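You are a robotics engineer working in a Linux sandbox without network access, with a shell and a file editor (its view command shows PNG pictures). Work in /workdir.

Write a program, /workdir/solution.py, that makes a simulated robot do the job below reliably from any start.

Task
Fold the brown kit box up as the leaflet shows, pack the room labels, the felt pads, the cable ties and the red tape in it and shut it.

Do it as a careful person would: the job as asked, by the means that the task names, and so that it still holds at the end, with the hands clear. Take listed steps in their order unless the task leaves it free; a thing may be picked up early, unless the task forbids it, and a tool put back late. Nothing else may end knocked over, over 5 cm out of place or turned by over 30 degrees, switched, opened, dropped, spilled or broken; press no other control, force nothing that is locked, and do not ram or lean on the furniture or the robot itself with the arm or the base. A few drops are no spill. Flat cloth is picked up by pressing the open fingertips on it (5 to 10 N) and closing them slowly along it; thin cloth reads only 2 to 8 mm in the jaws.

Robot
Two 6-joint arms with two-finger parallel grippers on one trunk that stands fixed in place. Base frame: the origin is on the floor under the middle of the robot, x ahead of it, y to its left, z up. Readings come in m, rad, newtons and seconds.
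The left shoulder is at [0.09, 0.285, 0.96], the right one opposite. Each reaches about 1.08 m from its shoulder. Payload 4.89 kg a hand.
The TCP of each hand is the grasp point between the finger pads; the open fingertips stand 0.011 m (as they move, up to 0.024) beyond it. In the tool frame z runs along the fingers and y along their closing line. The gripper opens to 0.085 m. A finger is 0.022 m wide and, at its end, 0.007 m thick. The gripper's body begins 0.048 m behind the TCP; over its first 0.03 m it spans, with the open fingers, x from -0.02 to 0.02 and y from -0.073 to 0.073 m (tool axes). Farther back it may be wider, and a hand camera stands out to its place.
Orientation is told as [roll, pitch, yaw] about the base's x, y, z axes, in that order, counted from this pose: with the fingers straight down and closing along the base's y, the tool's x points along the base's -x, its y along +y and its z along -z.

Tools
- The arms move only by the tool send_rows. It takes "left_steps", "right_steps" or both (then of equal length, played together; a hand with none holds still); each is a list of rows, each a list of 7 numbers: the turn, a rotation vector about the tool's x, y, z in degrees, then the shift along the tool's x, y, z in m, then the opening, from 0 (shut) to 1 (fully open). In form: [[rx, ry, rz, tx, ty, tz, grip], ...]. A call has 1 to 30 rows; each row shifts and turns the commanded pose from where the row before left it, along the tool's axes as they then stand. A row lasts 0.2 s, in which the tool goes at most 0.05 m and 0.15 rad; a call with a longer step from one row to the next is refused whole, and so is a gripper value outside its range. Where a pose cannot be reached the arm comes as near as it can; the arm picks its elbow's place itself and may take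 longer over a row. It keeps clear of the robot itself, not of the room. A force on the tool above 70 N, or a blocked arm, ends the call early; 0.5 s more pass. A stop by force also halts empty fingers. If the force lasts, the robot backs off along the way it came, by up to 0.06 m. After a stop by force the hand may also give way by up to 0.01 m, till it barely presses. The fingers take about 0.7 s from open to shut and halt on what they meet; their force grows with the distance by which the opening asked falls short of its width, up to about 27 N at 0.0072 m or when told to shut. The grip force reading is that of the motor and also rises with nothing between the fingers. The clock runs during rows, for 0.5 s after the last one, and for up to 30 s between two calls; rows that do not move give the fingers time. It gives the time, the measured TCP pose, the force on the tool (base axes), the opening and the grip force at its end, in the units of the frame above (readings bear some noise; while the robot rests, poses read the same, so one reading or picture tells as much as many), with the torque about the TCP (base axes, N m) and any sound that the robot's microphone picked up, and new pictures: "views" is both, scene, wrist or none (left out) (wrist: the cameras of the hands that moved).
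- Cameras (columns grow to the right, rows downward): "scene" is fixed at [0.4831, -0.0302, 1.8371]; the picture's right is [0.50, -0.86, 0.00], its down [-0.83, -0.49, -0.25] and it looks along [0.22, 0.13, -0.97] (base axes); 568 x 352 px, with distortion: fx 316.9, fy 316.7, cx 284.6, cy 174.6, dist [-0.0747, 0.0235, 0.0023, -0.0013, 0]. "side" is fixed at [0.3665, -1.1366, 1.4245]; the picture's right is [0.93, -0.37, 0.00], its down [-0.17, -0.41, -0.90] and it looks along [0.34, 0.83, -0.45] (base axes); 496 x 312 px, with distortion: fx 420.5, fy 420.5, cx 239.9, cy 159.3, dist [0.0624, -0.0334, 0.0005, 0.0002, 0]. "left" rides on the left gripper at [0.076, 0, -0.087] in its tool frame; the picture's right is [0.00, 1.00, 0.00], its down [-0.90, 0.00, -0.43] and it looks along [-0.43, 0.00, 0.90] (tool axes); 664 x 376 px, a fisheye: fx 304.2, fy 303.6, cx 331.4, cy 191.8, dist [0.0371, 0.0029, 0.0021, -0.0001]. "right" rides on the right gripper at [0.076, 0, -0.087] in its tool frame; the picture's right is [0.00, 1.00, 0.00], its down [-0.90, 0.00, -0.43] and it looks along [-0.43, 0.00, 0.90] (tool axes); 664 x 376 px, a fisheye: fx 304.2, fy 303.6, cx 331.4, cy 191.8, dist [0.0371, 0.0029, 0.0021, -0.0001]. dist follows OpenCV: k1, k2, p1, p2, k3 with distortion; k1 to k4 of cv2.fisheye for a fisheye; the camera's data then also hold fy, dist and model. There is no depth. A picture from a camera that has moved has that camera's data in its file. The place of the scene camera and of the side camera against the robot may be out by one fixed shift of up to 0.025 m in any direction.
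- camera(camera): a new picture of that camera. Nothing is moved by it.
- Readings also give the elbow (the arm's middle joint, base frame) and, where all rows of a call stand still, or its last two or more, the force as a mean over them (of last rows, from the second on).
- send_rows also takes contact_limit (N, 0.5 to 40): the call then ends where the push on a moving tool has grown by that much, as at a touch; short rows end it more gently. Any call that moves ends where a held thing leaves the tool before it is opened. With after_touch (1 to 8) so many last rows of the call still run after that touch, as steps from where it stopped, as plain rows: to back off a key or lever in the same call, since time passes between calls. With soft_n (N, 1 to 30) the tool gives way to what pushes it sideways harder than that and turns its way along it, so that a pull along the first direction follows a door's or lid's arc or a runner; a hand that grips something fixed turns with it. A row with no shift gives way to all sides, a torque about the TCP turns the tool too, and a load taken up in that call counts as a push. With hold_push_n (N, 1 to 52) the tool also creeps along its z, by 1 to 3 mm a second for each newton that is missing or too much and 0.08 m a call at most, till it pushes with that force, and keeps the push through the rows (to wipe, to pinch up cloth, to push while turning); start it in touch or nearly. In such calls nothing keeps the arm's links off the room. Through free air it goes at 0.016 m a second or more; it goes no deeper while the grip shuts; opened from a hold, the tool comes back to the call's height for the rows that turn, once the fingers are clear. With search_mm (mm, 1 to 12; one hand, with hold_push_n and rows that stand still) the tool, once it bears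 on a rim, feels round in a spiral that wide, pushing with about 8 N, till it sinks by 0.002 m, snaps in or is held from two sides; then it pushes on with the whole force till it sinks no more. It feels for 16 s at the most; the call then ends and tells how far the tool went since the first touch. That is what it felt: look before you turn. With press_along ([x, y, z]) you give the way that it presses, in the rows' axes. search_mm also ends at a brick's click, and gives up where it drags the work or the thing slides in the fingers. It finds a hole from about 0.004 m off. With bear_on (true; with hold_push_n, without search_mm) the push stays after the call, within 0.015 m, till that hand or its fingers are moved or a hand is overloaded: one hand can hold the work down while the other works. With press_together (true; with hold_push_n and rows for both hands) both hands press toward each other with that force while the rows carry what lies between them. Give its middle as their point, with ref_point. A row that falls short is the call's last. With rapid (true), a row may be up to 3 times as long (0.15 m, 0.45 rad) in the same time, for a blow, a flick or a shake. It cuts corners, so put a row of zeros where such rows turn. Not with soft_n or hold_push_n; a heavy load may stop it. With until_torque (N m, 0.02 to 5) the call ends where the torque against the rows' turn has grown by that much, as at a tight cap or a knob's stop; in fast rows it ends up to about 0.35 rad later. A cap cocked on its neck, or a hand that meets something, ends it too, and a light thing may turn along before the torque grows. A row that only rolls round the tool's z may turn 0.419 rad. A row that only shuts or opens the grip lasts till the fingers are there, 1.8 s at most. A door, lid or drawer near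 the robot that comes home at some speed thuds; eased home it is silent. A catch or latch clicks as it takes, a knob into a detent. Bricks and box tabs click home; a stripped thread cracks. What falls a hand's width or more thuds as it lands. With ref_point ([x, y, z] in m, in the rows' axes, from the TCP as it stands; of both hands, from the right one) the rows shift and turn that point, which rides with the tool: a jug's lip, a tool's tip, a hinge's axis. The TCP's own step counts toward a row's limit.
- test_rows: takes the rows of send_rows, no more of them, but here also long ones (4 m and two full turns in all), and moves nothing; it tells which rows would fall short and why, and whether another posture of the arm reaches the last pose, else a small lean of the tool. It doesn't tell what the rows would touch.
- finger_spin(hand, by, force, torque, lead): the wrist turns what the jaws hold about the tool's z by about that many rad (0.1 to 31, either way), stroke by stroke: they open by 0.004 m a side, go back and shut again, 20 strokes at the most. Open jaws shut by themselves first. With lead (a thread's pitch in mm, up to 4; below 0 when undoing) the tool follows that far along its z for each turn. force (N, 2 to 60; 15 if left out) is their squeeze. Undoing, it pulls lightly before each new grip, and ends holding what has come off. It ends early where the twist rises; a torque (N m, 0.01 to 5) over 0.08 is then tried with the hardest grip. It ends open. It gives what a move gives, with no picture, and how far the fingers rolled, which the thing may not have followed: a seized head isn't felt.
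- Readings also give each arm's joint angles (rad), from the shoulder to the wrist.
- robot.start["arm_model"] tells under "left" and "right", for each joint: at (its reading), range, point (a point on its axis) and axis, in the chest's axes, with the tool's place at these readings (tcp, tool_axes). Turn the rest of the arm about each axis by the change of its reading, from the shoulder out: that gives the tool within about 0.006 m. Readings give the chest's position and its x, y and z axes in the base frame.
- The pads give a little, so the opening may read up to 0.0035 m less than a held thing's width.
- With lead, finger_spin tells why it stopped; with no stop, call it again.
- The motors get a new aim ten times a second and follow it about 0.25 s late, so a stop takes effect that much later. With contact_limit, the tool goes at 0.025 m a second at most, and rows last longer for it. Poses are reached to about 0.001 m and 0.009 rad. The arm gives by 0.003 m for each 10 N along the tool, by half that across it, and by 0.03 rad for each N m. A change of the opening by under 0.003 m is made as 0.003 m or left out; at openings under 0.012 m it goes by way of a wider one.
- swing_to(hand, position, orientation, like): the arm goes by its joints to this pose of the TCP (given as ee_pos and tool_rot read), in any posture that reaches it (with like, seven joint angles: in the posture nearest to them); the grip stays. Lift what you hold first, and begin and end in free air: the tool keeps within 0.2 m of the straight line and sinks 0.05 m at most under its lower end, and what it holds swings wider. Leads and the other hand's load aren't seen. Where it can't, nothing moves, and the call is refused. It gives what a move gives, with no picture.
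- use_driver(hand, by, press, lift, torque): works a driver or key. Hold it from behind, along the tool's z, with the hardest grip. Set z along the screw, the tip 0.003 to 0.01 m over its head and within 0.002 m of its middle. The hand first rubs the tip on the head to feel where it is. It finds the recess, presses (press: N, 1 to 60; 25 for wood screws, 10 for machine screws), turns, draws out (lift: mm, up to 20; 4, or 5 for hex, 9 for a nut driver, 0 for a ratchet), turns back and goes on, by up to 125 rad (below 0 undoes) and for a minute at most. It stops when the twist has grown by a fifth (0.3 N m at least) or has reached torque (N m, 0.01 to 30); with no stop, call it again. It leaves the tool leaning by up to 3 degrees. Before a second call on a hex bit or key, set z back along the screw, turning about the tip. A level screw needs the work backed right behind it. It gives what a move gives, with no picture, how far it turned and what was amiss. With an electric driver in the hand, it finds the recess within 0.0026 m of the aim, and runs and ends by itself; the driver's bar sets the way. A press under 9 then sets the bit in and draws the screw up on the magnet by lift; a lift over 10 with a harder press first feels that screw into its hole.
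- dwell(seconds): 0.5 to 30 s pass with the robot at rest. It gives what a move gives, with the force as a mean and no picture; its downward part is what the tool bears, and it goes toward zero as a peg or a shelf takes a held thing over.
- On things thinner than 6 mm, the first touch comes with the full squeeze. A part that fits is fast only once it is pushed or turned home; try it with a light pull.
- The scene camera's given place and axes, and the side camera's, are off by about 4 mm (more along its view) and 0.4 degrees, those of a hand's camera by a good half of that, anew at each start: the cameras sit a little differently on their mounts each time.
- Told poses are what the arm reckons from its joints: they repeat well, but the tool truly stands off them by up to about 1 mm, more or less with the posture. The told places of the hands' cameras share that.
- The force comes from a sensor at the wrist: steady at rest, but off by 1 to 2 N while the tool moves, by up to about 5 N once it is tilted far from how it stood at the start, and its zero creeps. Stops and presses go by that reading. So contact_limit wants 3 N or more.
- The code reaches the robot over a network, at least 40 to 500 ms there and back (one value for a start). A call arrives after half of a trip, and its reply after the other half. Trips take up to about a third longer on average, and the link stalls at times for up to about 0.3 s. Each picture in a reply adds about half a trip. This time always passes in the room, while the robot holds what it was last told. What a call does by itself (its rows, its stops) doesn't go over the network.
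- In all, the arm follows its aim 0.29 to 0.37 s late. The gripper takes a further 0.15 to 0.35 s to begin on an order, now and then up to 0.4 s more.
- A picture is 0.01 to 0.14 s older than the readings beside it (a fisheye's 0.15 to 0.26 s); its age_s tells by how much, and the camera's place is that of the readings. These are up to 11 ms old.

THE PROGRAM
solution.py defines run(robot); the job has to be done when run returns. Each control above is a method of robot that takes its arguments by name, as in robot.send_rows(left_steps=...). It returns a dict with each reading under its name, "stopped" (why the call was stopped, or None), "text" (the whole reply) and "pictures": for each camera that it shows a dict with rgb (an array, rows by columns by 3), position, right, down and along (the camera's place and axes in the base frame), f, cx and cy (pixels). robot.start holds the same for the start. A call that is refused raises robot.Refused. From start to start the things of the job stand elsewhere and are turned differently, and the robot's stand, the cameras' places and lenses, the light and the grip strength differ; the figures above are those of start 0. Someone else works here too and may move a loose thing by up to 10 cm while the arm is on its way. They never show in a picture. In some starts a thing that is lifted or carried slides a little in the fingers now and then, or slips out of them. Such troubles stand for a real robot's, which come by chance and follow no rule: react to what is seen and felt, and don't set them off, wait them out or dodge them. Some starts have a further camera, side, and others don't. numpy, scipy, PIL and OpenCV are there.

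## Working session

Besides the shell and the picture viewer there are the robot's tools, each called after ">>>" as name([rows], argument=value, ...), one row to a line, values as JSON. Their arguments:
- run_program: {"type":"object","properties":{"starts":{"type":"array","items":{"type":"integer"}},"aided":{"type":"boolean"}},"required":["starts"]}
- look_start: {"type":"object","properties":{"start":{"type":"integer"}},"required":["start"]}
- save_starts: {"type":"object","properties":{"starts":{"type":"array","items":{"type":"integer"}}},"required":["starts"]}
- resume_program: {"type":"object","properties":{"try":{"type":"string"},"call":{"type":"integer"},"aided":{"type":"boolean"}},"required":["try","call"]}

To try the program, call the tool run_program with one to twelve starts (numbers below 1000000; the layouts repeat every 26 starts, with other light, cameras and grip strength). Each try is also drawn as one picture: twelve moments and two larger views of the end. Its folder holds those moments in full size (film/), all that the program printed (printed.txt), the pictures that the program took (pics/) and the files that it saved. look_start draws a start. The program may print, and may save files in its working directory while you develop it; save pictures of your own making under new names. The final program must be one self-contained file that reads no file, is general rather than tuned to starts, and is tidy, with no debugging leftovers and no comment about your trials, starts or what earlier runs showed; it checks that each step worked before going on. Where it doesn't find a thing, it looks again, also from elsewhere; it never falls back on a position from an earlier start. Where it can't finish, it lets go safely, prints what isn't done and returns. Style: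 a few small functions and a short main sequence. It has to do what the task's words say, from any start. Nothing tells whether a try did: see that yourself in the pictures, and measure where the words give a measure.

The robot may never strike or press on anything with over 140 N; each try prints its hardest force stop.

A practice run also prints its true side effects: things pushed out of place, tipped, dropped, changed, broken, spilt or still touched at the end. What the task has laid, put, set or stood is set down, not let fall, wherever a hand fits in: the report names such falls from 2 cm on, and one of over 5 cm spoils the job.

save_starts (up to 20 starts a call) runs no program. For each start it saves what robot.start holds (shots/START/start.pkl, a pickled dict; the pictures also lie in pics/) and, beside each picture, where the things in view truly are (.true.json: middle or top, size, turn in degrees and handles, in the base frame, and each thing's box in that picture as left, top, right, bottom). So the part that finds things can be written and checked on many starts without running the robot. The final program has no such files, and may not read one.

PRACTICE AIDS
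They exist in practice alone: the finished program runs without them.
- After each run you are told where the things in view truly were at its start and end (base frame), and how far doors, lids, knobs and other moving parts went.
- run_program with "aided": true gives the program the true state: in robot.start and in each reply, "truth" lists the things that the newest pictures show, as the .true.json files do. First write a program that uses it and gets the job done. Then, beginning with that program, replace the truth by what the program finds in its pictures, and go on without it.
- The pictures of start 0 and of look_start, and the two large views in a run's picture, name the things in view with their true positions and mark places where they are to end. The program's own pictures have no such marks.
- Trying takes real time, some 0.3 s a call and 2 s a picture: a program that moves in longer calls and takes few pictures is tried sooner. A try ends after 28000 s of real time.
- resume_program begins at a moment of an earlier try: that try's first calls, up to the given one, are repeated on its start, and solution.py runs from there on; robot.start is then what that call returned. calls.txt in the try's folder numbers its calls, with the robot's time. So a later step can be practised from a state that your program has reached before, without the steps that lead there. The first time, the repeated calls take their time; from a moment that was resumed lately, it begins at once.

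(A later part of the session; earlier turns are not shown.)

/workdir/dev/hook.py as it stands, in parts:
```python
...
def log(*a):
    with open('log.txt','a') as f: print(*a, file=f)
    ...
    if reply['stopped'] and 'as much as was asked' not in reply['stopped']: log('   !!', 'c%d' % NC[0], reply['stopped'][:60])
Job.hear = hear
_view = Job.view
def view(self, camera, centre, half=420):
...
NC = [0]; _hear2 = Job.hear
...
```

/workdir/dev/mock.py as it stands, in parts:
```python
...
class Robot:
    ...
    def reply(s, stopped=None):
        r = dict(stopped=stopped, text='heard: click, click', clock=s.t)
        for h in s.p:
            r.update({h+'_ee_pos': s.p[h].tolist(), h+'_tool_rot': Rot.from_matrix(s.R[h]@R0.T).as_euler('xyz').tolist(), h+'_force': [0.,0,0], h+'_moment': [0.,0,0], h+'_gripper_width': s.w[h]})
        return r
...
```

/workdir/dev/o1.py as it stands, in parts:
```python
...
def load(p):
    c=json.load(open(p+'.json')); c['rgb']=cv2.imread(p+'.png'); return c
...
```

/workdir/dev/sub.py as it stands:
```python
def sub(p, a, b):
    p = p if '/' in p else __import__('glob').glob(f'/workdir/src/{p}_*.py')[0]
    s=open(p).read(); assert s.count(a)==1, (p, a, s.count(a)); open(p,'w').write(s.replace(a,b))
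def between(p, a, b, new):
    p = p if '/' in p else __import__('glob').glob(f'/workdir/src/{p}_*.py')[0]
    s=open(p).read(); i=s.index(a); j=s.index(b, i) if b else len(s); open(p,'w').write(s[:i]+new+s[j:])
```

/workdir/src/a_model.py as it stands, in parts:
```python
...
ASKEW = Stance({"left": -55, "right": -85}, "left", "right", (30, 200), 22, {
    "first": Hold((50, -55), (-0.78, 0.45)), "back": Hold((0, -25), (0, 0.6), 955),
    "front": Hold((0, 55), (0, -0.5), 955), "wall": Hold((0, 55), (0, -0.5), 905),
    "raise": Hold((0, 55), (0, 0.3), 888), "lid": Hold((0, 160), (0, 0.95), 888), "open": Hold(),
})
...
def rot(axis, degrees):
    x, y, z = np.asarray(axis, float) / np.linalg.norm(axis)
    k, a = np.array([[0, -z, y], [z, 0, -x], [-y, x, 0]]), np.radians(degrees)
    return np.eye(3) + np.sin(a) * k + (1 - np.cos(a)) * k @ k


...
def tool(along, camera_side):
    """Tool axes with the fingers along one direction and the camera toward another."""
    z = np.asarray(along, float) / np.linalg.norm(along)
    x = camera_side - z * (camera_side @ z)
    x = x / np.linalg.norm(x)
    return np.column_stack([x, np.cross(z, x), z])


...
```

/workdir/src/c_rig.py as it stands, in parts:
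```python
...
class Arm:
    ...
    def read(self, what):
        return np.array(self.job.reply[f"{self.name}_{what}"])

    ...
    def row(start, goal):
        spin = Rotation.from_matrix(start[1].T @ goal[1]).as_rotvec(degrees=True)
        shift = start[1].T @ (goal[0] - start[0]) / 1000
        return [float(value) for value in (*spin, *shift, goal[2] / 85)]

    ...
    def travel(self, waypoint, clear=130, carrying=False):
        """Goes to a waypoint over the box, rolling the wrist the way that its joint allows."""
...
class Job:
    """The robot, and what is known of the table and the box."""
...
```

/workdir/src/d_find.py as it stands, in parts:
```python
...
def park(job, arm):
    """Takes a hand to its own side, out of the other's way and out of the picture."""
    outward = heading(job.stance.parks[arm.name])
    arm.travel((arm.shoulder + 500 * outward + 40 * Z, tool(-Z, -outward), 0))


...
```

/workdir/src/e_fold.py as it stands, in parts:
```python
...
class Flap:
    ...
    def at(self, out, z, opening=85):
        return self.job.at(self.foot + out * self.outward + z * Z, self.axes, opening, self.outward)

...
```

>>> run_program(starts=[3,24], aided=true)

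```text
start 3: the program ran to its end; ended at 85 s after 34 calls; force stops 0; side effects: none; picture: runs/050_start3/film.png
truly, at the start (base frame, m): brown kit box middle [0.459, -0.62, 0.741], turned 159.0 degrees; room labels middle [0.696, -0.392, 0.753], turned 145.0 degrees; brown kit box inside top [0.459, -0.622, 0.743], turned 159.0 degrees; felt pads middle [0.694, -0.305, 0.754], turned 137.0 degrees; cable ties middle [0.804, -0.229, 0.753], turned 144.0 degrees; red tape middle [0.782, -0.297, 0.753], turned 142.0 degrees; brown kit box right side middle [0.343, -0.576, 0.741], turned to 0.0 degrees (shut 90.0, open 0.0); brown kit box right front ear middle [0.384, -0.471, 0.741], turned to -0.0 degrees (shut 90.0, open 0.0); brown kit box front wall middle [0.5, -0.513, 0.741], turned to -0.0 degrees (shut 90.0, open 0.0); brown kit box wall top middle [0.511, -0.485, 0.741], turned to -0.0 degrees (shut 90.0, open 0.0); brown kit box inner wall middle [0.522, -0.456, 0.741], turned to -0.0 degrees (shut 90.0, open 0.0); brown kit box right back ear middle [0.303, -0.681, 0.741], turned to 0.0 degrees (shut 90.0, open 0.0); brown kit box back wall middle [0.419, -0.727, 0.741], turned to -0.0 degrees (shut 90.0, open 0.0); brown kit box left side middle [0.575, -0.664, 0.741], turned to 0.0 degrees (shut 90.0, open 0.0); brown kit box left front ear middle [0.615, -0.559, 0.741], turned to -0.0 degrees (shut 90.0, open 0.0); brown kit box left back ear middle [0.535, -0.77, 0.741], turned to 0.0 degrees (shut 90.0, open 0.0)
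truly, at the end (base frame, m): brown kit box middle [0.456, -0.607, 0.742], turned 159.0 degrees; room labels middle [0.696, -0.392, 0.753], turned 145.0 degrees; brown kit box inside top [0.456, -0.609, 0.743], turned 159.0 degrees; felt pads middle [0.694, -0.305, 0.754], turned 137.0 degrees; cable ties middle [0.804, -0.229, 0.753], turned 144.0 degrees; red tape middle [0.782, -0.297, 0.753], turned 142.0 degrees; brown kit box left back ear middle [0.532, -0.757, 0.742], turned to 0.1 degrees (shut 90.0, open 0.0); brown kit box back wall middle [0.415, -0.714, 0.741], turned to -0.0 degrees (shut 90.0, open 0.0); brown kit box right front ear middle [0.381, -0.458, 0.742], turned to 0.0 degrees (shut 90.0, open 0.0); brown kit box left lid wing middle [0.481, -0.86, 0.742], turned to 0.0 degrees (shut 90.0, open 0.0); brown kit box lid middle [0.376, -0.816, 0.741], turned to 0.0 degrees (shut 90.0, open 0.0); brown kit box left side middle [0.572, -0.652, 0.742], turned to 0.0 degrees (shut 90.0, open 0.0); brown kit box wall top middle [0.508, -0.472, 0.742], turned to 0.0 degrees (shut 90.0, open 0.0); brown kit box inner wall middle [0.519, -0.443, 0.742], turned to 0.0 degrees (shut 90.0, open 0.0); brown kit box right side middle [0.34, -0.563, 0.742], turned to 0.1 degrees (shut 90.0, open 0.0); brown kit box front wall middle [0.497, -0.5, 0.742], turned to 0.0 degrees (shut 90.0, open 0.0)
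truly, parts that move: brown kit box right side turns from 90 (shut) to 0 (open) degrees: 0 at the start, 0 to 0.1 on the way, 0.1 at the end; brown kit box right front ear turns from 90 (shut) to 0 (open) degrees: -0 at the start, -0 to -0 on the way, 0 at the end; brown kit box front wall turns from 90 (shut) to 0 (open) degrees: -0 at the start, -0 to -0 on the way, 0 at the end; brown kit box wall top turns from 90 (shut) to 0 (open) degrees: -0 at the start, -0 to -0 on the way, 0 at the end; brown kit box inner wall turns from 90 (shut) to 0 (open) degrees: -0 at the start, -0 to -0 on the way, 0 at the end; brown kit box right back ear turns from 90 (shut) to 0 (open) degrees: 0 at the start, 0 to 0 on the way, 0 at the end; brown kit box back wall turns from 90 (shut) to 0 (open) degrees: -0 at the start, -0 to -0 on the way, -0 at the end; brown kit box left side turns from 90 (shut) to 0 (open) degrees: 0 at the start, 0 to 0 on the way, 0 at the end
fold side left: the left hand can't reach
fold side left: the left hand can't reach
fold side left: the left hand can't reach
fold side left: the left hand can't reach
Not done: fold side left, and the steps after it.

start 24: the program ran to its end; ended at 384 s after 145 calls; force stops 0; side effects: none; picture: runs/050_start24/film.png
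truly, at the start (base frame, m): brown kit box middle [0.464, -0.622, 0.741], turned 123.0 degrees; room labels middle [0.81, -0.403, 0.753], turned -127.0 degrees; brown kit box inside top [0.463, -0.623, 0.743], turned 123.0 degrees; felt pads middle [0.724, -0.402, 0.754], turned -135.0 degrees; cable ties middle [0.652, -0.289, 0.753], turned -128.0 degrees; red tape middle [0.719, -0.313, 0.753], turned -130.0 degrees; brown kit box right front ear middle [0.49, -0.457, 0.741], turned to -0.0 degrees (shut 90.0, open 0.0); brown kit box right side middle [0.396, -0.518, 0.741], turned to 0.0 degrees (shut 90.0, open 0.0); brown kit box front wall middle [0.56, -0.56, 0.741], turned to -0.0 degrees (shut 90.0, open 0.0); brown kit box wall top middle [0.585, -0.543, 0.741], turned to -0.0 degrees (shut 90.0, open 0.0); brown kit box inner wall middle [0.611, -0.526, 0.741], turned to -0.0 degrees (shut 90.0, open 0.0); brown kit box right back ear middle [0.302, -0.58, 0.741], turned to 0.0 degrees (shut 90.0, open 0.0); brown kit box back wall middle [0.368, -0.685, 0.741], turned to -0.0 degrees (shut 90.0, open 0.0); brown kit box left front ear middle [0.626, -0.664, 0.741], turned to -0.0 degrees (shut 90.0, open 0.0); brown kit box left side middle [0.532, -0.726, 0.741], turned to 0.0 degrees (shut 90.0, open 0.0)
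truly, at the end (base frame, m): brown kit box middle [0.477, -0.441, 0.741], turned -154.0 degrees; room labels middle [0.81, -0.403, 0.753], turned -127.0 degrees; brown kit box inside top [0.478, -0.442, 0.743], turned -154.0 degrees; felt pads middle [0.724, -0.402, 0.754], turned -135.0 degrees; cable ties middle [0.652, -0.289, 0.753], turned -128.0 degrees; red tape middle [0.719, -0.313, 0.753], turned -130.0 degrees; brown kit box right back ear middle [0.451, -0.548, 0.772], turned to 87.0 degrees (shut 90.0, open 0.0); brown kit box back wall middle [0.528, -0.543, 0.742], turned to 0.1 degrees (shut 90.0, open 0.0); brown kit box left back ear middle [0.578, -0.485, 0.773], turned to 87.6 degrees (shut 90.0, open 0.0); brown kit box right front ear middle [0.332, -0.387, 0.768], turned to -12.9 degrees (shut 90.0, open 0.0); brown kit box lid middle [0.576, -0.641, 0.742], turned to -0.1 degrees (shut 90.0, open 0.0); brown kit box right side middle [0.388, -0.485, 0.769], turned to 83.4 degrees (shut 90.0, open 0.0); brown kit box left side middle [0.567, -0.396, 0.769], turned to 82.2 degrees (shut 90.0, open 0.0); brown kit box front wall middle [0.426, -0.338, 0.741], turned to -0.1 degrees (shut 90.0, open 0.0); brown kit box wall top middle [0.413, -0.31, 0.741], turned to -0.0 degrees (shut 90.0, open 0.0); brown kit box inner wall middle [0.399, -0.283, 0.741], turned to -0.0 degrees (shut 90.0, open 0.0)
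truly, parts that move: brown kit box right front ear turns from 90 (shut) to 0 (open) degrees: -0 at the start, -28 to -0 on the way, -12.9 at the end; brown kit box right side turns from 90 (shut) to 0 (open) degrees: 0 at the start, 0 to 146.9 on the way, 83.4 at the end; brown kit box front wall turns from 90 (shut) to 0 (open) degrees: -0 at the start, -0.1 to 0.1 on the way, -0.1 at the end; brown kit box wall top turns from 90 (shut) to 0 (open) degrees: -0 at the start, -0 to -0 on the way, -0 at the end; brown kit box inner wall turns from 90 (shut) to 0 (open) degrees: -0 at the start, -0 to -0 on the way, -0 at the end; brown kit box right back ear turns from 90 (shut) to 0 (open) degrees: 0 at the start, -27.9 to 146.1 on the way, 87 at the end; brown kit box back wall turns from 90 (shut) to 0 (open) degrees: -0 at the start, -0 to 0.2 on the way, 0.1 at the end; brown kit box left front ear turns from 90 (shut) to 0 (open) degrees: -0 at the start, -27.9 to -0 on the way, -12.9 at the end
fold ear right front: the left hand can't reach
The left hand is not clear: the left hand can't reach
fold ear right front: the left hand can't reach
The left hand is not clear: the left hand can't reach
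fold ear right front: the left hand can't reach
The left hand is not clear: the left hand can't reach
fold ear right front: the left hand can't reach
The left hand is not clear: the left hand can't reach
Not done: fold ear right front, and the steps after it.
```

```bash
cd /workdir; cat runs/050_start3/log.txt; dev/mv 050_start3 15 40 'XX'; cat runs/050_start24/log.txt; dev/mv 050_start24 120 150 'XX'
```

```text
c0 t0 survey
  v3 r  err [ 2.9  2.2 -0.2] 
  v4 r  err [-2.6  2.5 -0.2] 
  v5 r  err [-3.4 -2.8 -0.3] 
c13 t38 fold_side left
  v6 r  err [ 0.6 -1.  -0.3] 
  v7 r  err [ 0.3 -0.9 -0.4] 
  TROUBLE c23 Trouble("the left hand can't reach")
c25 t70 fold_side left
  v8 r  err [ 0.2 -1.1 -0.4] 
  TROUBLE c28 Trouble("the left hand can't reach")
c28 t76 fold_side left
  v9 r  err [ 0.3 -0.9 -0.4] 
  TROUBLE c31 Trouble("the left hand can't reach")
c31 t80 fold_side left
  v10 r  err [ 0.2 -1.1 -0.4] 
  TROUBLE c34 Trouble("the left hand can't reach")
c16 t46 l park:645 e [0 0 0] F [0.1 0.2 0.3] w0.0 g19 K0 459,-62,742 159.0 0
c17 t51 r drag_blank:754 e [1 0 0] F [0.7 -0.4 0.6] w84.8 g0 K0 459,-62,742 159.0 0
c18 t53 r drag_blank:755 e [0 0 0] F [0.5 -0.3 2.3] w85.3 g0 K0 459,-62,741 159.0 0
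c19 t55 r drag_blank:757 e [0 -1 2] F [-0.3 -3.3 5.8] w85.5 g1 K0 456,-607,741 159.0 0
c20 t57 r drag_blank:758 e [0 0 -1] F [0.2 0. -0.4] w84.8 g0 K0 456,-607,742 159.0 0
c21 t62 r look:634 e [0 -1 0] F [-0.1 -0.6 0. ] w0.0 g19 K0 456,-607,742 159.0 0
c23 t67 l hold:707 e [0 0 0] F [-0.2 0.5 1.1] w0.0 g19 K0 456,-607,742 159.0 0
c24 t68 l let_go:1279 e [0 0 0] F [-0.2 0.7 0.8] w29.9 g0 K0 456,-607,742 159.0 0
c25 t70 l let_go:1280 e [0 0 0] F [0.4 0.3 0.8] w29.9 g0 K0 456,-607,742 159.0 0
c26 t73 r look:634 e [0 0 0] F [0.4 -1.2 0.4] w0.0 g19 K0 456,-607,742 159.0 0
c28 t76 l hold:707 e [0 0 0] F [0. 0.5 0.9] w0.0 g19 K0 456,-607,742 159.0 0
c29 t78 r look:634 e [-1 0 0] F [0.1 -0.6 0.2] w0.0 g19 K0 456,-607,742 159.0 0
c31 t80 l hold:707 e [0 0 0] F [0.2 0.4 1.1] w0.0 g20 K0 456,-607,742 159.0 0
c32 t83 r look:634 e [0 0 0] F [0.1 0. 0.6] w0.0 g19 K0 456,-607,742 159.0 0
c34 t85 l hold:707 e [0 0 0] F [0.1 0.1 1.1] w0.0 g20 K0 456,-607,742 159.0 0
c0 t0 survey
  v3 r  err [-1.5  0.4  0.3] 
  v4 r  err [-2.  -2.3  0.3] 
  v5 r  err [ 1.1 -3.4  0.4] 
c13 t38 fold_side left
  v6 r  err [-0.6 -1.5  0.4] 
  v7 r  err [-0.9 -1.1 -0. ] 
  v8 r  err [-0.5 -1.  -0.1] 
  v9 r  err [-0.1 -0.9  0.5] LS=88/87 LFE=0/-13 LBE=-1/-13
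c37 t112 fold_side right
  v10 r  err [ 1.  -2.1 -0.2] LFE=-0/-13 LBE=-1/-13
  v11 r  err [ 1.2 -2.6 -0.3] LFE=-0/-13 LBE=-2/-13
  v12 r  err [ 1.2 -1.7  0.4] RS=88/87 RFE=-1/-13 RBE=0/-13 LFE=-1/-13 LBE=-3/-13
c62 t196 fold_ear right back
  v13 r  err [ 1.  -2.1  0.4] RFE=-1/-13 RBE=87/87 LFE=-1/-13 LBE=-4/-13
c72 t228 fold_ear left back
  v14 r  err [ 1.2 -2.1  0.4] RFE=-1/-13 LFE=-2/-13 LBE=90/88
c82 t261 fold_ear right front
  v15 l  err [-0.7  0.2  0.5] RFE=-1/-13 LFE=-2/-13
  v16 l  err [-1.  -0.1  0.3] RFE=-2/-13 LFE=-2/-13
  v17 l  err [ 0.4 -2.8  0.3] RFE=-2/-13 LFE=-3/-13
  v18 l  err [ 0.9 -1.   0.2] RFE=0/-13 LFE=-0/-13
  v19 l  err [ 1.3 -1.   0.2] RFE=-0/-13 LFE=-1/-13
  TROUBLE c100 Trouble("the left hand can't reach")
c103 t308 fold_ear right front
  v20 l  err [ 0.8 -1.   0.3] RFE=-0/-13 LFE=-1/-13
  v21 l  err [ 0.9 -1.1  0.3] RFE=-0/-13 LFE=-2/-13
  TROUBLE c114 Trouble("the left hand can't reach")
c117 t333 fold_ear right front
  v22 l  err [ 1.2 -1.   0.2] RFE=0/-13 LFE=-2/-13
  v23 l  err [ 1.  -1.3  0.2] RFE=0/-13 LFE=-3/-13
  TROUBLE c128 Trouble("the left hand can't reach")
c131 t358 fold_ear right front
  v24 l  err [ 1.3 -1.4  0.2] RFE=0/-13 LFE=-3/-13
  v25 l  err [ 0.9 -0.4  0.3] RFE=-0/-13 LFE=-4/-13
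  TROUBLE c142 Trouble("the left hand can't reach")
c120 t339 r hold:707 e [0 1 0] F [0.1 -1.8 -0.8] w0.0 g33 K0 477,-438,741 -154.0 0
c121 t341 r hold:708 e [0 -1 0] F [0.4 -1.2 -0.5] w0.0 g33 K0 477,-438,741 -154.0 0
c122 t343 r hold:710 e [0 0 0] F [0.5 -0.9 0.9] w0.0 g31 K0 477,-438,741 -154.0 0
c123 t344 r bear_down:495 e [0 0 16] F [-7.9 5.3 48.5] w0.0 g31 K0 477,-438,741 -154.0 0
c124 t346 r bear_down:495 e [2 -2 11] F [-0.6 0.9 32.5] w0.0 g31 K0 477,-438,741 -154.0 0
c125 t347 r bear_down:495 e [2 -2 13] F [0.4 -0.8 37.4] w0.0 g31 K0 477,-438,741 -154.0 0
c126 t350 l look:634 e [-1 1 0] F [0.3 0.1 0.3] w0.0 g32 H37 K0 477,-438,741 -154.0 0
c128 t354 l fold_ear:897 e [0 0 0] F [0.4 -0.3 0.2] w0.0 g33 H37 K0 477,-438,741 -154.0 0
c129 t355 l let_go:1279 e [1 0 0] F [-0.2 -0.3 0.4] w30.1 g0 H37 K0 477,-438,741 -154.0 0
c130 t356 l let_go:1280 e [0 0 0] F [0.6 0.3 -0.1] w30.1 g0 H37 K0 477,-438,741 -154.0 0
c131 t358 r let_go:1280 e [-1 0 0] F [0.2 -0.9 -0.7] w0.0 g33 K0 477,-439,741 -154.0 0
c132 t362 l look:634 e [1 0 -1] F [0.7 -0.3 0.7] w0.0 g33 K0 477,-439,741 -154.0 0
c134 t365 r hold:707 e [1 0 0] F [0.6 -1.3 -0.3] w0.0 g33 K0 477,-439,741 -154.0 0
c135 t367 r hold:708 e [-1 0 0] F [0.7 -0.9 -0.3] w0.0 g33 K0 477,-439,741 -154.0 0
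c136 t369 r hold:710 e [0 0 0] F [0.6 -1.4 1.1] w0.0 g31 K0 477,-439,741 -154.0 0
c137 t371 r bear_down:495 e [0 0 16] F [-8.6 5.4 49.3] w0.0 g30 K0 477,-44,741 -154.0 0
c138 t372 r bear_down:495 e [2 -2 10] F [2. 1. 32.2] w0.0 g30 K0 477,-44,741 -154.0 0
c139 t374 r bear_down:495 e [2 -2 13] F [-1.7 -1.5 38.2] w0.0 g31 K0 477,-44,741 -154.0 0
c140 t377 l look:634 e [-1 0 0] F [0.5 0.6 1. ] w0.0 g34 H38 K0 477,-44,741 -154.0 0
c142 t380 l fold_ear:897 e [0 0 0] F [0.4 0.2 0.4] w0.0 g32 H38 K0 477,-44,741 -154.0 0
c143 t381 l let_go:1279 e [1 0 -1] F [0.6 -0.5 1. ] w30.1 g0 H38 K0 477,-44,741 -154.0 0
c144 t382 l let_go:1280 e [0 0 0] F [-0.4 -0.8 0.6] w30.1 g0 H38 K0 477,-44,741 -154.0 0
c145 t384 r let_go:1280 e [0 1 0] F [0.4 -1.1 -0.9] w0.0 g33 K0 477,-441,741 -154.0 0
```

View /workdir/runs/050_start24/film.png

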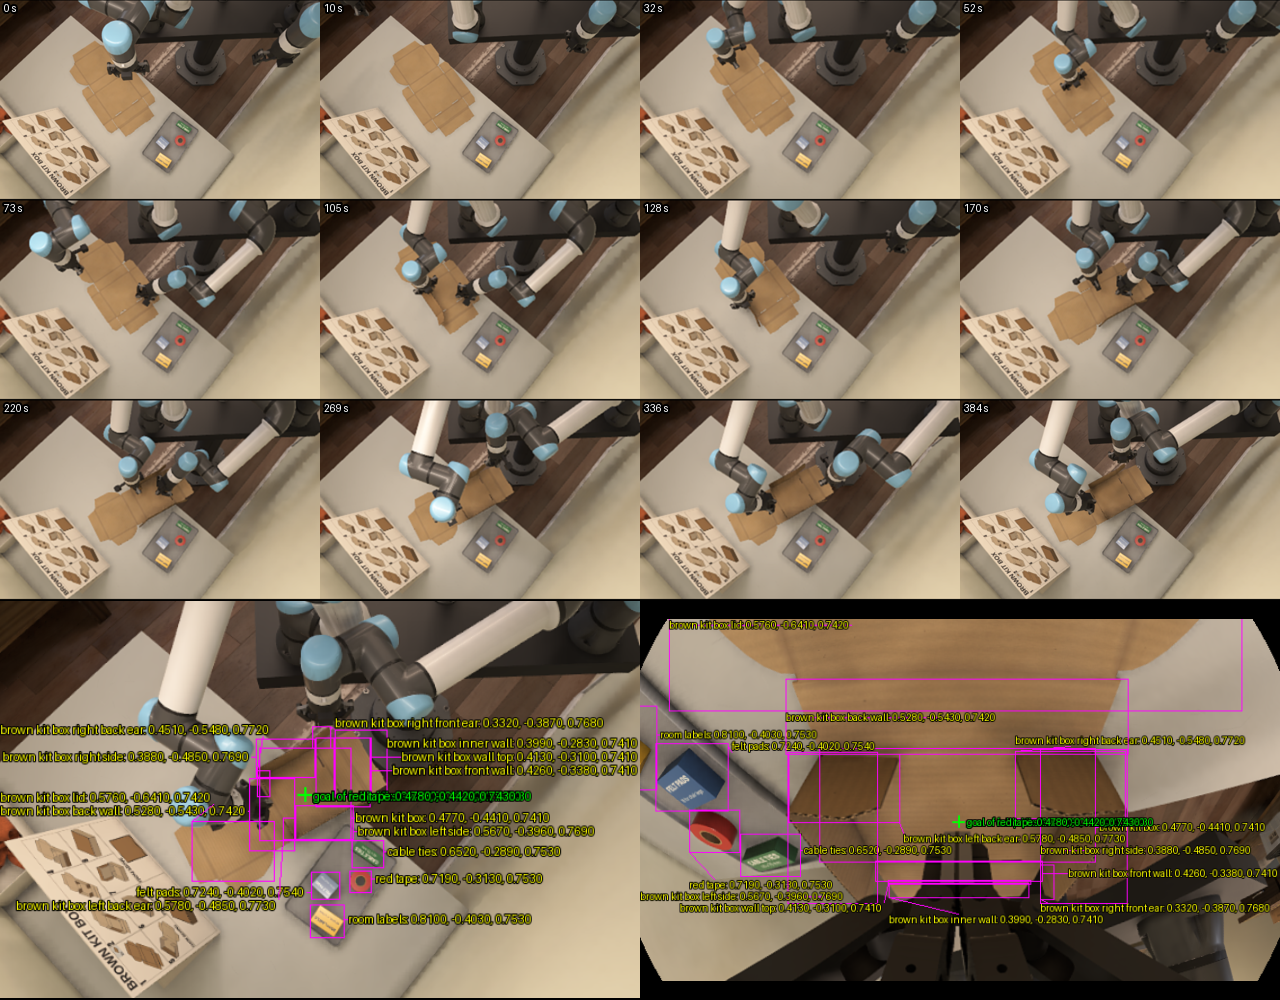

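```bash
cd /workdir; cat > /tmp/e1.py <<'EOF'
exec(open('/workdir/dev/sub.py').read())
sub('/workdir/dev/hook.py', "Job.hear = hear\n", "    if 'out of reach' in reply['text']: log('   !! reach', 'c%d' % NC[0], reply['text'][:900].replace('\\n', ' | '), reply.get('left_joint angles'), reply.get('right_joint angles'), reply['left_ee_pos'], reply['right_ee_pos'])\nJob.hear = hear\n")
EOF
python3 /tmp/e1.py; cat > /tmp/x.py <<'EOF'
_att = attempt
def attempt(job, step, *d): return _att(job, step, *d, tries=1)
EOF
dev/mk /tmp/x.py
```

```text
(no output)
```

>>> run_program(starts=[3,24])

```text
start 3: the program ran to its end; ended at 73 s after 25 calls; force stops 0; side effects: none; picture: runs/051_start3/film.png
truly, at the start (base frame, m): brown kit box middle [0.459, -0.62, 0.741], turned 159.0 degrees; room labels middle [0.696, -0.392, 0.753], turned 145.0 degrees; brown kit box inside top [0.459, -0.622, 0.743], turned 159.0 degrees; felt pads middle [0.694, -0.305, 0.754], turned 137.0 degrees; cable ties middle [0.804, -0.229, 0.753], turned 144.0 degrees; red tape middle [0.782, -0.297, 0.753], turned 142.0 degrees; brown kit box right side middle [0.343, -0.576, 0.741], turned to 0.0 degrees (shut 90.0, open 0.0); brown kit box right front ear middle [0.384, -0.471, 0.741], turned to -0.0 degrees (shut 90.0, open 0.0); brown kit box front wall middle [0.5, -0.513, 0.741], turned to -0.0 degrees (shut 90.0, open 0.0); brown kit box wall top middle [0.511, -0.485, 0.741], turned to -0.0 degrees (shut 90.0, open 0.0); brown kit box inner wall middle [0.522, -0.456, 0.741], turned to -0.0 degrees (shut 90.0, open 0.0); brown kit box right back ear middle [0.303, -0.681, 0.741], turned to 0.0 degrees (shut 90.0, open 0.0); brown kit box back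 wall middle [0.419, -0.727, 0.741], turned to -0.0 degrees (shut 90.0, open 0.0); brown kit box left side middle [0.575, -0.664, 0.741], turned to 0.0 degrees (shut 90.0, open 0.0); brown kit box left front ear middle [0.615, -0.559, 0.741], turned to -0.0 degrees (shut 90.0, open 0.0); brown kit box left back ear middle [0.535, -0.77, 0.741], turned to 0.0 degrees (shut 90.0, open 0.0)
truly, at the end (base frame, m): brown kit box middle [0.457, -0.609, 0.742], turned 159.0 degrees; room labels middle [0.696, -0.392, 0.753], turned 145.0 degrees; brown kit box inside top [0.456, -0.611, 0.743], turned 159.0 degrees; felt pads middle [0.694, -0.305, 0.754], turned 137.0 degrees; cable ties middle [0.804, -0.229, 0.753], turned 144.0 degrees; red tape middle [0.782, -0.297, 0.753], turned 142.0 degrees; brown kit box left back ear middle [0.532, -0.759, 0.742], turned to 0.1 degrees (shut 90.0, open 0.0); brown kit box back wall middle [0.416, -0.716, 0.741], turned to -0.0 degrees (shut 90.0, open 0.0); brown kit box left lid wing middle [0.481, -0.862, 0.742], turned to 0.0 degrees (shut 90.0, open 0.0); brown kit box lid middle [0.377, -0.818, 0.741], turned to 0.0 degrees (shut 90.0, open 0.0); brown kit box right front ear middle [0.382, -0.46, 0.742], turned to 0.0 degrees (shut 90.0, open 0.0); brown kit box left side middle [0.573, -0.654, 0.742], turned to 0.0 degrees (shut 90.0, open 0.0); brown kit box lid flap middle [0.339, -0.915, 0.742], turned to 0.0 degrees (shut 90.0, open 0.0); brown kit box right lid wing middle [0.27, -0.78, 0.742], turned to 0.0 degrees (shut 90.0, open 0.0); brown kit box right back ear middle [0.301, -0.67, 0.742], turned to 0.1 degrees (shut 90.0, open 0.0); brown kit box inner wall middle [0.52, -0.446, 0.742], turned to 0.0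 degrees (shut 90.0, open 0.0)
truly, parts that move: brown kit box right side turns from 90 (shut) to 0 (open) degrees: 0 at the start, 0 to 0.1 on the way, 0.1 at the end; brown kit box right front ear turns from 90 (shut) to 0 (open) degrees: -0 at the start, -0 to -0 on the way, 0 at the end; brown kit box front wall turns from 90 (shut) to 0 (open) degrees: -0 at the start, -0 to -0 on the way, 0 at the end; brown kit box wall top turns from 90 (shut) to 0 (open) degrees: -0 at the start, -0 to -0 on the way, 0 at the end; brown kit box inner wall turns from 90 (shut) to 0 (open) degrees: -0 at the start, -0 to -0 on the way, 0 at the end; brown kit box right back ear turns from 90 (shut) to 0 (open) degrees: 0 at the start, 0 to 0.1 on the way, 0.1 at the end; brown kit box back wall turns from 90 (shut) to 0 (open) degrees: -0 at the start, -0 to -0 on the way, -0 at the end; brown kit box left side turns from 90 (shut) to 0 (open) degrees: 0 at the start, 0 to 0 on the way, 0 at the end
fold side left: the left hand can't reach
Not done: fold side left, and the steps after it.

start 24: the program ran to its end; ended at 307 s after 103 calls; force stops 0; side effects: none; picture: runs/051_start24/film.png
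truly, at the start (base frame, m): brown kit box middle [0.464, -0.622, 0.741], turned 123.0 degrees; room labels middle [0.81, -0.403, 0.753], turned -127.0 degrees; brown kit box inside top [0.463, -0.623, 0.743], turned 123.0 degrees; felt pads middle [0.724, -0.402, 0.754], turned -135.0 degrees; cable ties middle [0.652, -0.289, 0.753], turned -128.0 degrees; red tape middle [0.719, -0.313, 0.753], turned -130.0 degrees; brown kit box right front ear middle [0.49, -0.457, 0.741], turned to -0.0 degrees (shut 90.0, open 0.0); brown kit box right side middle [0.396, -0.518, 0.741], turned to 0.0 degrees (shut 90.0, open 0.0); brown kit box front wall middle [0.56, -0.56, 0.741], turned to -0.0 degrees (shut 90.0, open 0.0); brown kit box wall top middle [0.585, -0.543, 0.741], turned to -0.0 degrees (shut 90.0, open 0.0); brown kit box inner wall middle [0.611, -0.526, 0.741], turned to -0.0 degrees (shut 90.0, open 0.0); brown kit box right back ear middle [0.302, -0.58, 0.741], turned to 0.0 degrees (shut 90.0, open 0.0); brown kit box back wall middle [0.368, -0.685, 0.741], turned to -0.0 degrees (shut 90.0, open 0.0); brown kit box left front ear middle [0.626, -0.664, 0.741], turned to -0.0 degrees (shut 90.0, open 0.0); brown kit box left side middle [0.532, -0.726, 0.741], turned to 0.0 degrees (shut 90.0, open 0.0)
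truly, at the end (base frame, m): brown kit box middle [0.476, -0.437, 0.741], turned -153.0 degrees; room labels middle [0.81, -0.403, 0.753], turned -127.0 degrees; brown kit box inside top [0.477, -0.439, 0.743], turned -153.0 degrees; felt pads middle [0.724, -0.402, 0.754], turned -135.0 degrees; cable ties middle [0.652, -0.289, 0.753], turned -128.0 degrees; red tape middle [0.719, -0.313, 0.753], turned -130.0 degrees; brown kit box right back ear middle [0.451, -0.545, 0.772], turned to 86.6 degrees (shut 90.0, open 0.0); brown kit box back wall middle [0.528, -0.539, 0.742], turned to 0.0 degrees (shut 90.0, open 0.0); brown kit box left back ear middle [0.578, -0.482, 0.773], turned to 84.9 degrees (shut 90.0, open 0.0); brown kit box right front ear middle [0.33, -0.386, 0.768], turned to -14.1 degrees (shut 90.0, open 0.0); brown kit box lid middle [0.577, -0.637, 0.742], turned to -0.0 degrees (shut 90.0, open 0.0); brown kit box right side middle [0.387, -0.482, 0.769], turned to 83.5 degrees (shut 90.0, open 0.0); brown kit box left side middle [0.565, -0.392, 0.769], turned to 82.3 degrees (shut 90.0, open 0.0); brown kit box front wall middle [0.425, -0.335, 0.741], turned to -0.1 degrees (shut 90.0, open 0.0); brown kit box wall top middle [0.411, -0.308, 0.741], turned to -0.0 degrees (shut 90.0, open 0.0); brown kit box inner wall middle [0.397, -0.281, 0.741], turned to -0.0 degrees (shut 90.0, open 0.0)
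truly, parts that move: brown kit box right front ear turns from 90 (shut) to 0 (open) degrees: -0 at the start, -30.2 to 0.1 on the way, -14.1 at the end; brown kit box right side turns from 90 (shut) to 0 (open) degrees: 0 at the start, 0 to 147.4 on the way, 83.5 at the end; brown kit box front wall turns from 90 (shut) to 0 (open) degrees: -0 at the start, -0.1 to 0.1 on the way, -0.1 at the end; brown kit box wall top turns from 90 (shut) to 0 (open) degrees: -0 at the start, -0 to -0 on the way, -0 at the end; brown kit box inner wall turns from 90 (shut) to 0 (open) degrees: -0 at the start, -0 to -0 on the way, -0 at the end; brown kit box right back ear turns from 90 (shut) to 0 (open) degrees: 0 at the start, -30.1 to 145.6 on the way, 86.6 at the end; brown kit box back wall turns from 90 (shut) to 0 (open) degrees: -0 at the start, -0.4 to 0.2 on the way, 0 at the end; brown kit box left front ear turns from 90 (shut) to 0 (open) degrees: -0 at the start, -27.9 to -0 on the way, -12.7 at the end
fold ear right front: the left hand can't reach
The left hand is not clear: the left hand can't reach
Not done: fold ear right front, and the steps after it.
```

```bash
cd /workdir; grep -h reach runs/051_*/log.txt
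```

```text
   !! reach c100 clock: 302.6 | left_ee_pos: [0.3321, -0.3739, 0.881] | left_tool_rot: [0.054, -0.032, 0.007] | left_force: [-0.1, -1.3, -0.1] | left_moment: [0.2, 0.01, 0.02] | left_gripper_width: 0.0 | left_finger_force: 32.8 | left_joint angles: [1.094, 0.984, 0.0, 0.766, 1.716, 1.623, 1.105] | left_elbow: [0.2158, 0.102, 1.1952] | left hand out of reach, approached as far as the arm can: row 6 (row 6: the arm would meet the other arm; short by 0.028 m and 0.07 rad) | right_ee_pos: [0.5055, -0.4948, 0.7687] | right_tool_rot: [-0.002, -0.461, 2.035] | right_force: [0.5, 0.5, 37.9] | right_moment: [0.24, 0.03, 0.0] | right_gripper_width: 0.0 | right_finger_force: 30.3 | right_joint angles: [-0.593, 0.45, 0.0, 2.068, 2.11, 1.349, -2.674] | right_elbow: [0.2168, -0.5181, 1.343] | left joints allow a turn about the tool's z of: [4.014, -1.92] | chest position: [-0.0007, 0.0005, 0.9599] | chest axes: [[1.0, -0.0001, 0.0007], [0.0001, 1.0, -0.0007 [1.094, 0.984, 0.0, 0.766, 1.716, 1.623, 1.105] [-0.593, 0.45, 0.0, 2.068, 2.11, 1.349, -2.674] [0.3321, -0.3739, 0.881] [0.5055, -0.4948, 0.7687]
  TROUBLE c100 Trouble("the left hand can't reach")
   !! reach c102 clock: 305.3 | left_ee_pos: [0.3315, -0.3734, 0.8839] | left_tool_rot: [0.054, -0.023, 0.009] | left_force: [-0.1, -0.7, 0.4] | left_moment: [0.09, -0.01, -0.01] | left_gripper_width: 0.0301 | left_finger_force: 0.2 | left_joint angles: [1.093, 0.981, 0.0, 0.761, 1.705, 1.614, 1.103] | left_elbow: [0.216, 0.1029, 1.1961] | left hand out of reach, approached as far as the arm can: row 1 (row 1: the arm would meet the other arm; short by 0.031 m and 0.0 rad) | right_ee_pos: [0.5054, -0.4949, 0.7687] | right_tool_rot: [-0.005, -0.461, 2.037] | right_force: [0.8, 1.2, 38.2] | right_moment: [0.23, 0.03, -0.01] |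 right_gripper_width: 0.0 | right_finger_force: 30.5 | right_joint angles: [-0.595, 0.449, 0.0, 2.07, 2.11, 1.347, -2.677] | right_elbow: [0.2168, -0.5181, 1.343] | left joints allow a turn about the tool's z of: [4.014, -1.92] | chest position: [-0.0006, 0.0005, 0.9599] | chest axes: [[1.0, 0.0, 0.0006], [0.0, 1.0, -0.0007] [1.093, 0.981, 0.0, 0.761, 1.705, 1.614, 1.103] [-0.595, 0.449, 0.0, 2.07, 2.11, 1.347, -2.677] [0.3315, -0.3734, 0.8839] [0.5054, -0.4949, 0.7687]
   !! reach c23 clock: 68.7 | left_ee_pos: [0.4051, -0.42, 0.9103] | left_tool_rot: [0.599, 0.194, -2.517] | left_force: [0.1, 0.7, 1.5] | left_moment: [0.03, 0.19, -0.11] | left_gripper_width: 0.0 | left_finger_force: 19.2 | left_joint angles: [1.098, 0.918, 0.0, 1.093, 2.594, 1.815, -1.552] | left_elbow: [0.208, 0.116, 1.2179] | left hand out of reach, approached as far as the arm can: row 14 (row 14: the arm would meet the other arm; short by 0.009 m and 0.035 rad) | right_ee_pos: [0.4654, -0.7799, 0.9582] | right_tool_rot: [0.0, 0.136, -0.374] | right_force: [-0.5, -0.3, -0.1] | right_moment: [0.03, -0.06, -0.02] | right_gripper_width: 0.0 | right_finger_force: 18.9 | right_joint angles: [-0.942, 0.241, 0.0, 1.759, 1.885, 1.644, -0.564] | right_elbow: [0.125, -0.4979, 1.3732] | left joints allow a turn about the tool's z of: [1.396, -4.538] | chest position: [-0.0, 0.0, 0.9599] | chest axes: [[1.0, 0.0, 0.0], [0.0, 1.0, 0.0], [0.0, 0.0, 1 [1.098, 0.918, 0.0, 1.093, 2.594, 1.815, -1.552] [-0.942, 0.241, 0.0, 1.759, 1.885, 1.644, -0.564] [0.4051, -0.42, 0.9103] [0.4654, -0.7799, 0.9582]
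  TROUBLE c23 Trouble("the left hand can't reach")
```

```bash
cd /workdir; cat > dev/arms.py <<'EOF'
import numpy as np
def _rot(a, th):
    x,y,z = a; k = np.array([[0,-z,y],[z,0,-x],[-y,x,0]]); return np.eye(3)+np.sin(th)*k+(1-np.cos(th))*k@k
def chain(m, q):
    """link segments (name, a, b) in mm for six joint angles"""
    R, t, ax, pt = np.eye(3), np.zeros(3), [], []
    for n, i in enumerate((0,1,3,4,5,6)):
        a, p = np.array(m['axis'][i]), np.array(m['point'][i]); ax.append(R@a); pt.append(1000*(t+R@p)+[0,0,960])
        Q = _rot(a, q[n]-m['at'][i]); t = t+R@(p-Q@p); R = R@Q
    tcp = 1000*(t+R@m['tcp'])+[0,0,960]; T = R@np.array(m['tool_axes']).T
    n = (pt[1]-pt[0])/np.linalg.norm(pt[1]-pt[0])
    S = [('shoulder', pt[0], pt[1]), ('upper', pt[1], pt[2]+n*((pt[1]-pt[2])@n)), ('fore', pt[2], pt[3]), ('w1', pt[3], pt[4]), ('w2', pt[4], pt[5]), ('w3', pt[5], tcp-142*T[:,2]), ('hand', tcp-142*T[:,2], tcp-48*T[:,2]), ('fingers', tcp-48*T[:,2], tcp), ('base', pt[0], pt[0]-[0,0,180])]
    return S
def segdist(a, b, c, d):
    P = np.linspace(a, b, 25); v = d-c; t = np.clip((P-c)@v/(v@v), 0, 1)
    return np.linalg.norm(P-c-t[:,None]*v, axis=1).min()
def gaps(M, ql, qr):
    A, B = chain(M['left'], ql), chain(M['right'], qr)
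    return sorted((round(segdist(a,b,c,d)), n, k) for n,a,b in A[2:8] for k,c,d in B)
EOF
python3 - <<'EOF'
import pickle, sys; sys.path.insert(0,'/workdir/dev')
from arms import *
M=pickle.load(open('/workdir/shots/3/start.pkl','rb'))['arm_model']
ix=[0,1,3,4,5,6]
for l,r in (([1.094, 0.984, 0.0, 0.766, 1.716, 1.623, 1.105],[-0.593, 0.45, 0.0, 2.068, 2.11, 1.349, -2.674]),([1.098, 0.918, 0.0, 1.093, 2.594, 1.815, -1.552],[-0.942, 0.241, 0.0, 1.759, 1.885, 1.644, -0.564])):
    l=np.array(l)[ix]; r=np.array(r)[ix]
    print(gaps(M,l,r)[:5])
    for h,q in (('left',l),('right',r)):
        for n,a,b in chain(M[h],q): print('  ',h,n,a.round(),b.round())
EOF
```

```text
[(91, 'w1', 'upper'), (91, 'w2', 'upper'), (161, 'hand', 'upper'), (161, 'w3', 'upper'), (202, 'fingers', 'upper')]
   left shoulder [ 60. 420. 960.] [-63. 357. 960.]
   left upper [-63. 357. 960.] [ 100.   42. 1195.]
   left fore [ 216.  102. 1195.] [ 393. -240. 1125.]
   left w1 [ 393. -240. 1125.] [ 280. -299. 1125.]
   left w2 [ 280. -299. 1125.] [ 329. -382. 1022.]
   left w3 [ 329. -382. 1022.] [ 329. -382. 1022.]
   left hand [ 329. -382. 1022.] [ 332. -377.  928.]
   left fingers [ 332. -377.  928.] [ 334. -374.  880.]
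   left base [ 60. 420. 960.] [ 60. 420. 780.]
   right shoulder [  60. -420.  960.] [ 137. -306.  960.]
   right upper [ 137. -306.  960.] [ 290. -409. 1343.]
   right fore [ 217. -518. 1343.] [ 407. -645. 1024.]
   right w1 [ 407. -645. 1024.] [ 478. -540. 1024.]
   right w2 [ 478. -540. 1024.] [ 534. -552.  895.]
   right w3 [ 534. -552.  895.] [ 534. -552.  895.]
   right hand [ 534. -552.  895.] [ 516. -514.  811.]
   right fingers [ 516. -514.  811.] [ 506. -495.  768.]
   right base [  60. -420.  960.] [  60. -420.  780.]
[(117, 'w2', 'upper'), (122, 'w1', 'upper'), (145, 'w2', 'shoulder'), (149, 'w1', 'shoulder'), (158, 'hand', 'upper')]
   left shoulder [ 60. 420. 960.] [-63. 357. 960.]
   left upper [-63. 357. 960.] [  91.   57. 1218.]
   left fore [ 208.  116. 1218.] [ 369. -199. 1051.]
   left w1 [ 369. -199. 1051.] [ 256. -257. 1051.]
   left w2 [ 256. -257. 1051.] [ 340. -368. 1025.]
   left w3 [ 340. -368. 1025.] [ 340. -368. 1025.]
   left hand [ 340. -368. 1025.] [ 383. -403.  949.]
   left fingers [ 383. -403.  949.] [ 405. -420.  910.]
   left base [ 60. 420. 960.] [ 60. 420. 780.]
   right shoulder [  60. -420.  960.] [ 172. -339.  960.]
   right upper [ 172. -339.  960.] [ 231. -421. 1373.]
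   right fore [ 125. -498. 1373.] [ 335. -786. 1210.]
   right w1 [ 335. -786. 1210.] [ 438. -711. 1210.]
   right w2 [ 438. -711. 1210.] [ 484. -787. 1099.]
   right w3 [ 484. -787. 1099.] [ 484. -787. 1099.]
   right hand [ 484. -787. 1099.] [ 472. -782. 1006.]
   right fingers [ 472. -782. 1006.] [ 466. -780.  958.]
   right base [  60. -420.  960.] [  60. -420.  780.]
```

```bash
cd /workdir; cat > /tmp/x.py <<'EOF'
def run(robot):
    job = Job(robot); job.stance = ASKEW
    for a in (job.left, job.right): park(job, a)
    job.state.update(x=477., y=-439., yaw=-154.); job.table = 755
    L, R = job.left, job.right
    data = []
    for spot, lean in (((0,55),(0,-0.5)), ((0,55),(-0.6,-0.36)), ((40,55),(-0.8,-0.4)), ((-40,55),(0.2,-0.5)), ((0,200),(0,-0.2))):
        lean = np.array([*lean, 0]); cam = 180 if np.hypot(*lean[:2]) < .7 else 50
        R.travel(job.at((*spot, 0), tool(lean - Z, rot(Z, cam) @ lean)))
        L.travel(job.at((-20, -150, 40), tool(-Z, -Y)))
        for y in (-58, -95, -130, -200):
            for z in (2, 50, 115):
                for tilt in (0, -12):
                    ax = rot(Y, tilt) @ tool(-Z, -Y)
                    a, b = job.at((0, y, z), ax), job.at((260, y, z), ax)
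                    rows = [L.row((L.place, L.axes), a), L.row(a, b)]
                    try: t = robot.test_rows(left_steps=rows)['text']
                    except robot.Refused as e: t = 'REFUSED ' + str(e)
                    data.append(dict(spot=spot, lean=lean, y=y, z=z, tilt=tilt, a=a, b=b, text=t, ql=job.reply['left_joint angles'], qr=job.reply['right_joint angles']))
    pickle.dump(data, open('probe.pkl', 'wb'))
    print(data[0]['text'][:600])
EOF
dev/mk /tmp/x.py
```

```text
(no output)
```

>>> run_program(starts=[3], aided=true)

```text
start 3: the program ran to its end; ended at 84 s after 134 calls; force stops 0; side effects: none; picture: runs/052_start3/film.png
truly, at the start (base frame, m): brown kit box middle [0.459, -0.62, 0.741], turned 159.0 degrees; room labels middle [0.696, -0.392, 0.753], turned 145.0 degrees; brown kit box inside top [0.459, -0.622, 0.743], turned 159.0 degrees; felt pads middle [0.694, -0.305, 0.754], turned 137.0 degrees; cable ties middle [0.804, -0.229, 0.753], turned 144.0 degrees; red tape middle [0.782, -0.297, 0.753], turned 142.0 degrees; brown kit box right side middle [0.343, -0.576, 0.741], turned to 0.0 degrees (shut 90.0, open 0.0); brown kit box right front ear middle [0.384, -0.471, 0.741], turned to -0.0 degrees (shut 90.0, open 0.0); brown kit box front wall middle [0.5, -0.513, 0.741], turned to -0.0 degrees (shut 90.0, open 0.0); brown kit box wall top middle [0.511, -0.485, 0.741], turned to -0.0 degrees (shut 90.0, open 0.0); brown kit box inner wall middle [0.522, -0.456, 0.741], turned to -0.0 degrees (shut 90.0, open 0.0); brown kit box right back ear middle [0.303, -0.681, 0.741], turned to 0.0 degrees (shut 90.0, open 0.0); brown kit box back wall middle [0.419, -0.727, 0.741], turned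 to -0.0 degrees (shut 90.0, open 0.0); brown kit box left side middle [0.575, -0.664, 0.741], turned to 0.0 degrees (shut 90.0, open 0.0); brown kit box left front ear middle [0.615, -0.559, 0.741], turned to -0.0 degrees (shut 90.0, open 0.0); brown kit box left back ear middle [0.535, -0.77, 0.741], turned to 0.0 degrees (shut 90.0, open 0.0)
truly, at the end (base frame, m): brown kit box middle [0.459, -0.62, 0.741], turned 159.0 degrees; room labels middle [0.696, -0.392, 0.753], turned 145.0 degrees; brown kit box inside top [0.459, -0.622, 0.743], turned 159.0 degrees; felt pads middle [0.694, -0.305, 0.754], turned 137.0 degrees; cable ties middle [0.804, -0.229, 0.753], turned 144.0 degrees; red tape middle [0.782, -0.297, 0.753], turned 142.0 degrees; brown kit box left side middle [0.575, -0.664, 0.741], turned to 0.0 degrees (shut 90.0, open 0.0); brown kit box left front ear middle [0.615, -0.559, 0.741], turned to -0.0 degrees (shut 90.0, open 0.0); brown kit box front wall middle [0.5, -0.513, 0.741], turned to -0.0 degrees (shut 90.0, open 0.0); brown kit box wall top middle [0.511, -0.485, 0.741], turned to -0.0 degrees (shut 90.0, open 0.0); brown kit box left back ear middle [0.535, -0.77, 0.741], turned to 0.0 degrees (shut 90.0, open 0.0); brown kit box inner wall middle [0.522, -0.456, 0.741], turned to -0.0 degrees (shut 90.0, open 0.0); brown kit box back wall middle [0.419, -0.727, 0.741], turned to -0.0 degrees (shut 90.0, open 0.0); brown kit box right front ear middle [0.384, -0.471, 0.741], turned to -0.0 degrees (shut 90.0, open 0.0); brown kit box right side middle [0.343, -0.576, 0.741], turned to 0.0 degrees (shut 90.0, open 0.0); brown kit box left lid wing middle [0.484, -0.872, 0.741], turned to 0.0 degrees (shut 90.0, open 0.0)
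truly, parts that move: brown kit box right side turns from 90 (shut) to 0 (open) degrees: 0 at the start, 0 to 0 on the way, 0 at the end; brown kit box right front ear turns from 90 (shut) to 0 (open) degrees: -0 at the start, -0 to -0 on the way, -0 at the end; brown kit box front wall turns from 90 (shut) to 0 (open) degrees: -0 at the start, -0 to -0 on the way, -0 at the end; brown kit box wall top turns from 90 (shut) to 0 (open) degrees: -0 at the start, -0 to -0 on the way, -0 at the end; brown kit box inner wall turns from 90 (shut) to 0 (open) degrees: -0 at the start, -0 to -0 on the way, -0 at the end; brown kit box right back ear turns from 90 (shut) to 0 (open) degrees: 0 at the start, 0 to 0 on the way, 0 at the end; brown kit box back wall turns from 90 (shut) to 0 (open) degrees: -0 at the start, -0 to -0 on the way, -0 at the end; brown kit box left side turns from 90 (shut) to 0 (open) degrees: 0 at the start, 0 to 0 on the way, 0 at the end
left hand would fall short: row 2 (row 2: the arm would meet the other arm; short by 0.126 m and 0.0 rad; no clear posture reaches the last pose from here)
```

```bash
cd /workdir; python3 - <<'EOF'
import pickle,re,numpy as np
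D=pickle.load(open('runs/052_start3/probe.pkl','rb'))
last=None
for i in range(0,len(D),6):
    d=D[i]
    if i%24==0: print(d['spot'],d['lean'],np.round(d['qr'],2))
    out=[]
    for e in D[i:i+6]:
        m=re.search(r'row 2: ([^;]*); short by ([\d.]+)',e['text'])
        out.append('%4d%s'%(260-1000*float(m[2]), ' ' if 'other arm' in m[1] else '?') if m else e['text'][:40])
    print('  y',d['y'],' z2:',*out[:2],' z50:',*out[2:4],' z115:',*out[4:])
EOF
```

```text
(0, 55) [ 0.  -0.5  0. ] [-0.6   0.43  0.    2.06  2.09  1.35 -2.67]
  y -58  z2:  134   188   z50:  139   198   z115:  115   172 
  y -95  z2:  115   169   z50:  133   187   z115:  115   171 
  y -130  z2:  111   165   z50:  130   181   z115:  116   172 
  y -200  z2:  114   169   z50:  125   167   z115:  112   131 
(0, 55) [-0.6  -0.36  0.  ] [-0.84  0.36  0.    2.43  2.61  0.98 -1.88]
  y -58  z2:  108   163   z50:  127   165   z115:  112   139 
  y -95  z2:  103   157   z50:  121   173   z115:  127   165 
  y -130  z2:  102   156   z50:  121   171   z115:  127   157 
  y -200  z2:  104   157   z50:  107   131   z115:   92   110 
(40, 55) [-0.8 -0.4  0. ] [-1.02  0.34  0.    2.51  2.55  0.9   0.08]
  y -58  z2:   99   154   z50:  118   169   z115:  134   169 
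  y -95  z2:   98   152   z50:  114   167   z115:  129   156 
  y -130  z2:   99   154   z50:  116   164   z115:  122   135 
  y -200  z2:  100   149   z50:  102   122   z115:   84   103 
(-40, 55) [ 0.2 -0.5  0. ] [-0.46  0.54  0.    1.86  1.92  1.44 -2.9 ]
  y -58  z2:  156   210   z50:  130   188   z115:   93   152 
  y -95  z2:  126   180   z50:  122   181   z115:   93   152 
  y -130  z2:  119   173   z50:  123   180   z115:   91   154 
  y -200  z2:  118   173   z50:  110   176   z115:   91   150 
(0, 200) [ 0.  -0.2  0. ] [-0.67  0.52  0.    1.91  2.25  1.48 -2.7 ]
  y -58  z2:  121   175   z50:  127   186   z115:  106   163 
  y -95  z2:  108   163   z50:  125   181   z115:  107   164 
  y -130  z2:  106   160   z50:  126   177   z115:  100   163 
  y -200  z2:  108   164   z50:  116   156   z115:  104   119 
```

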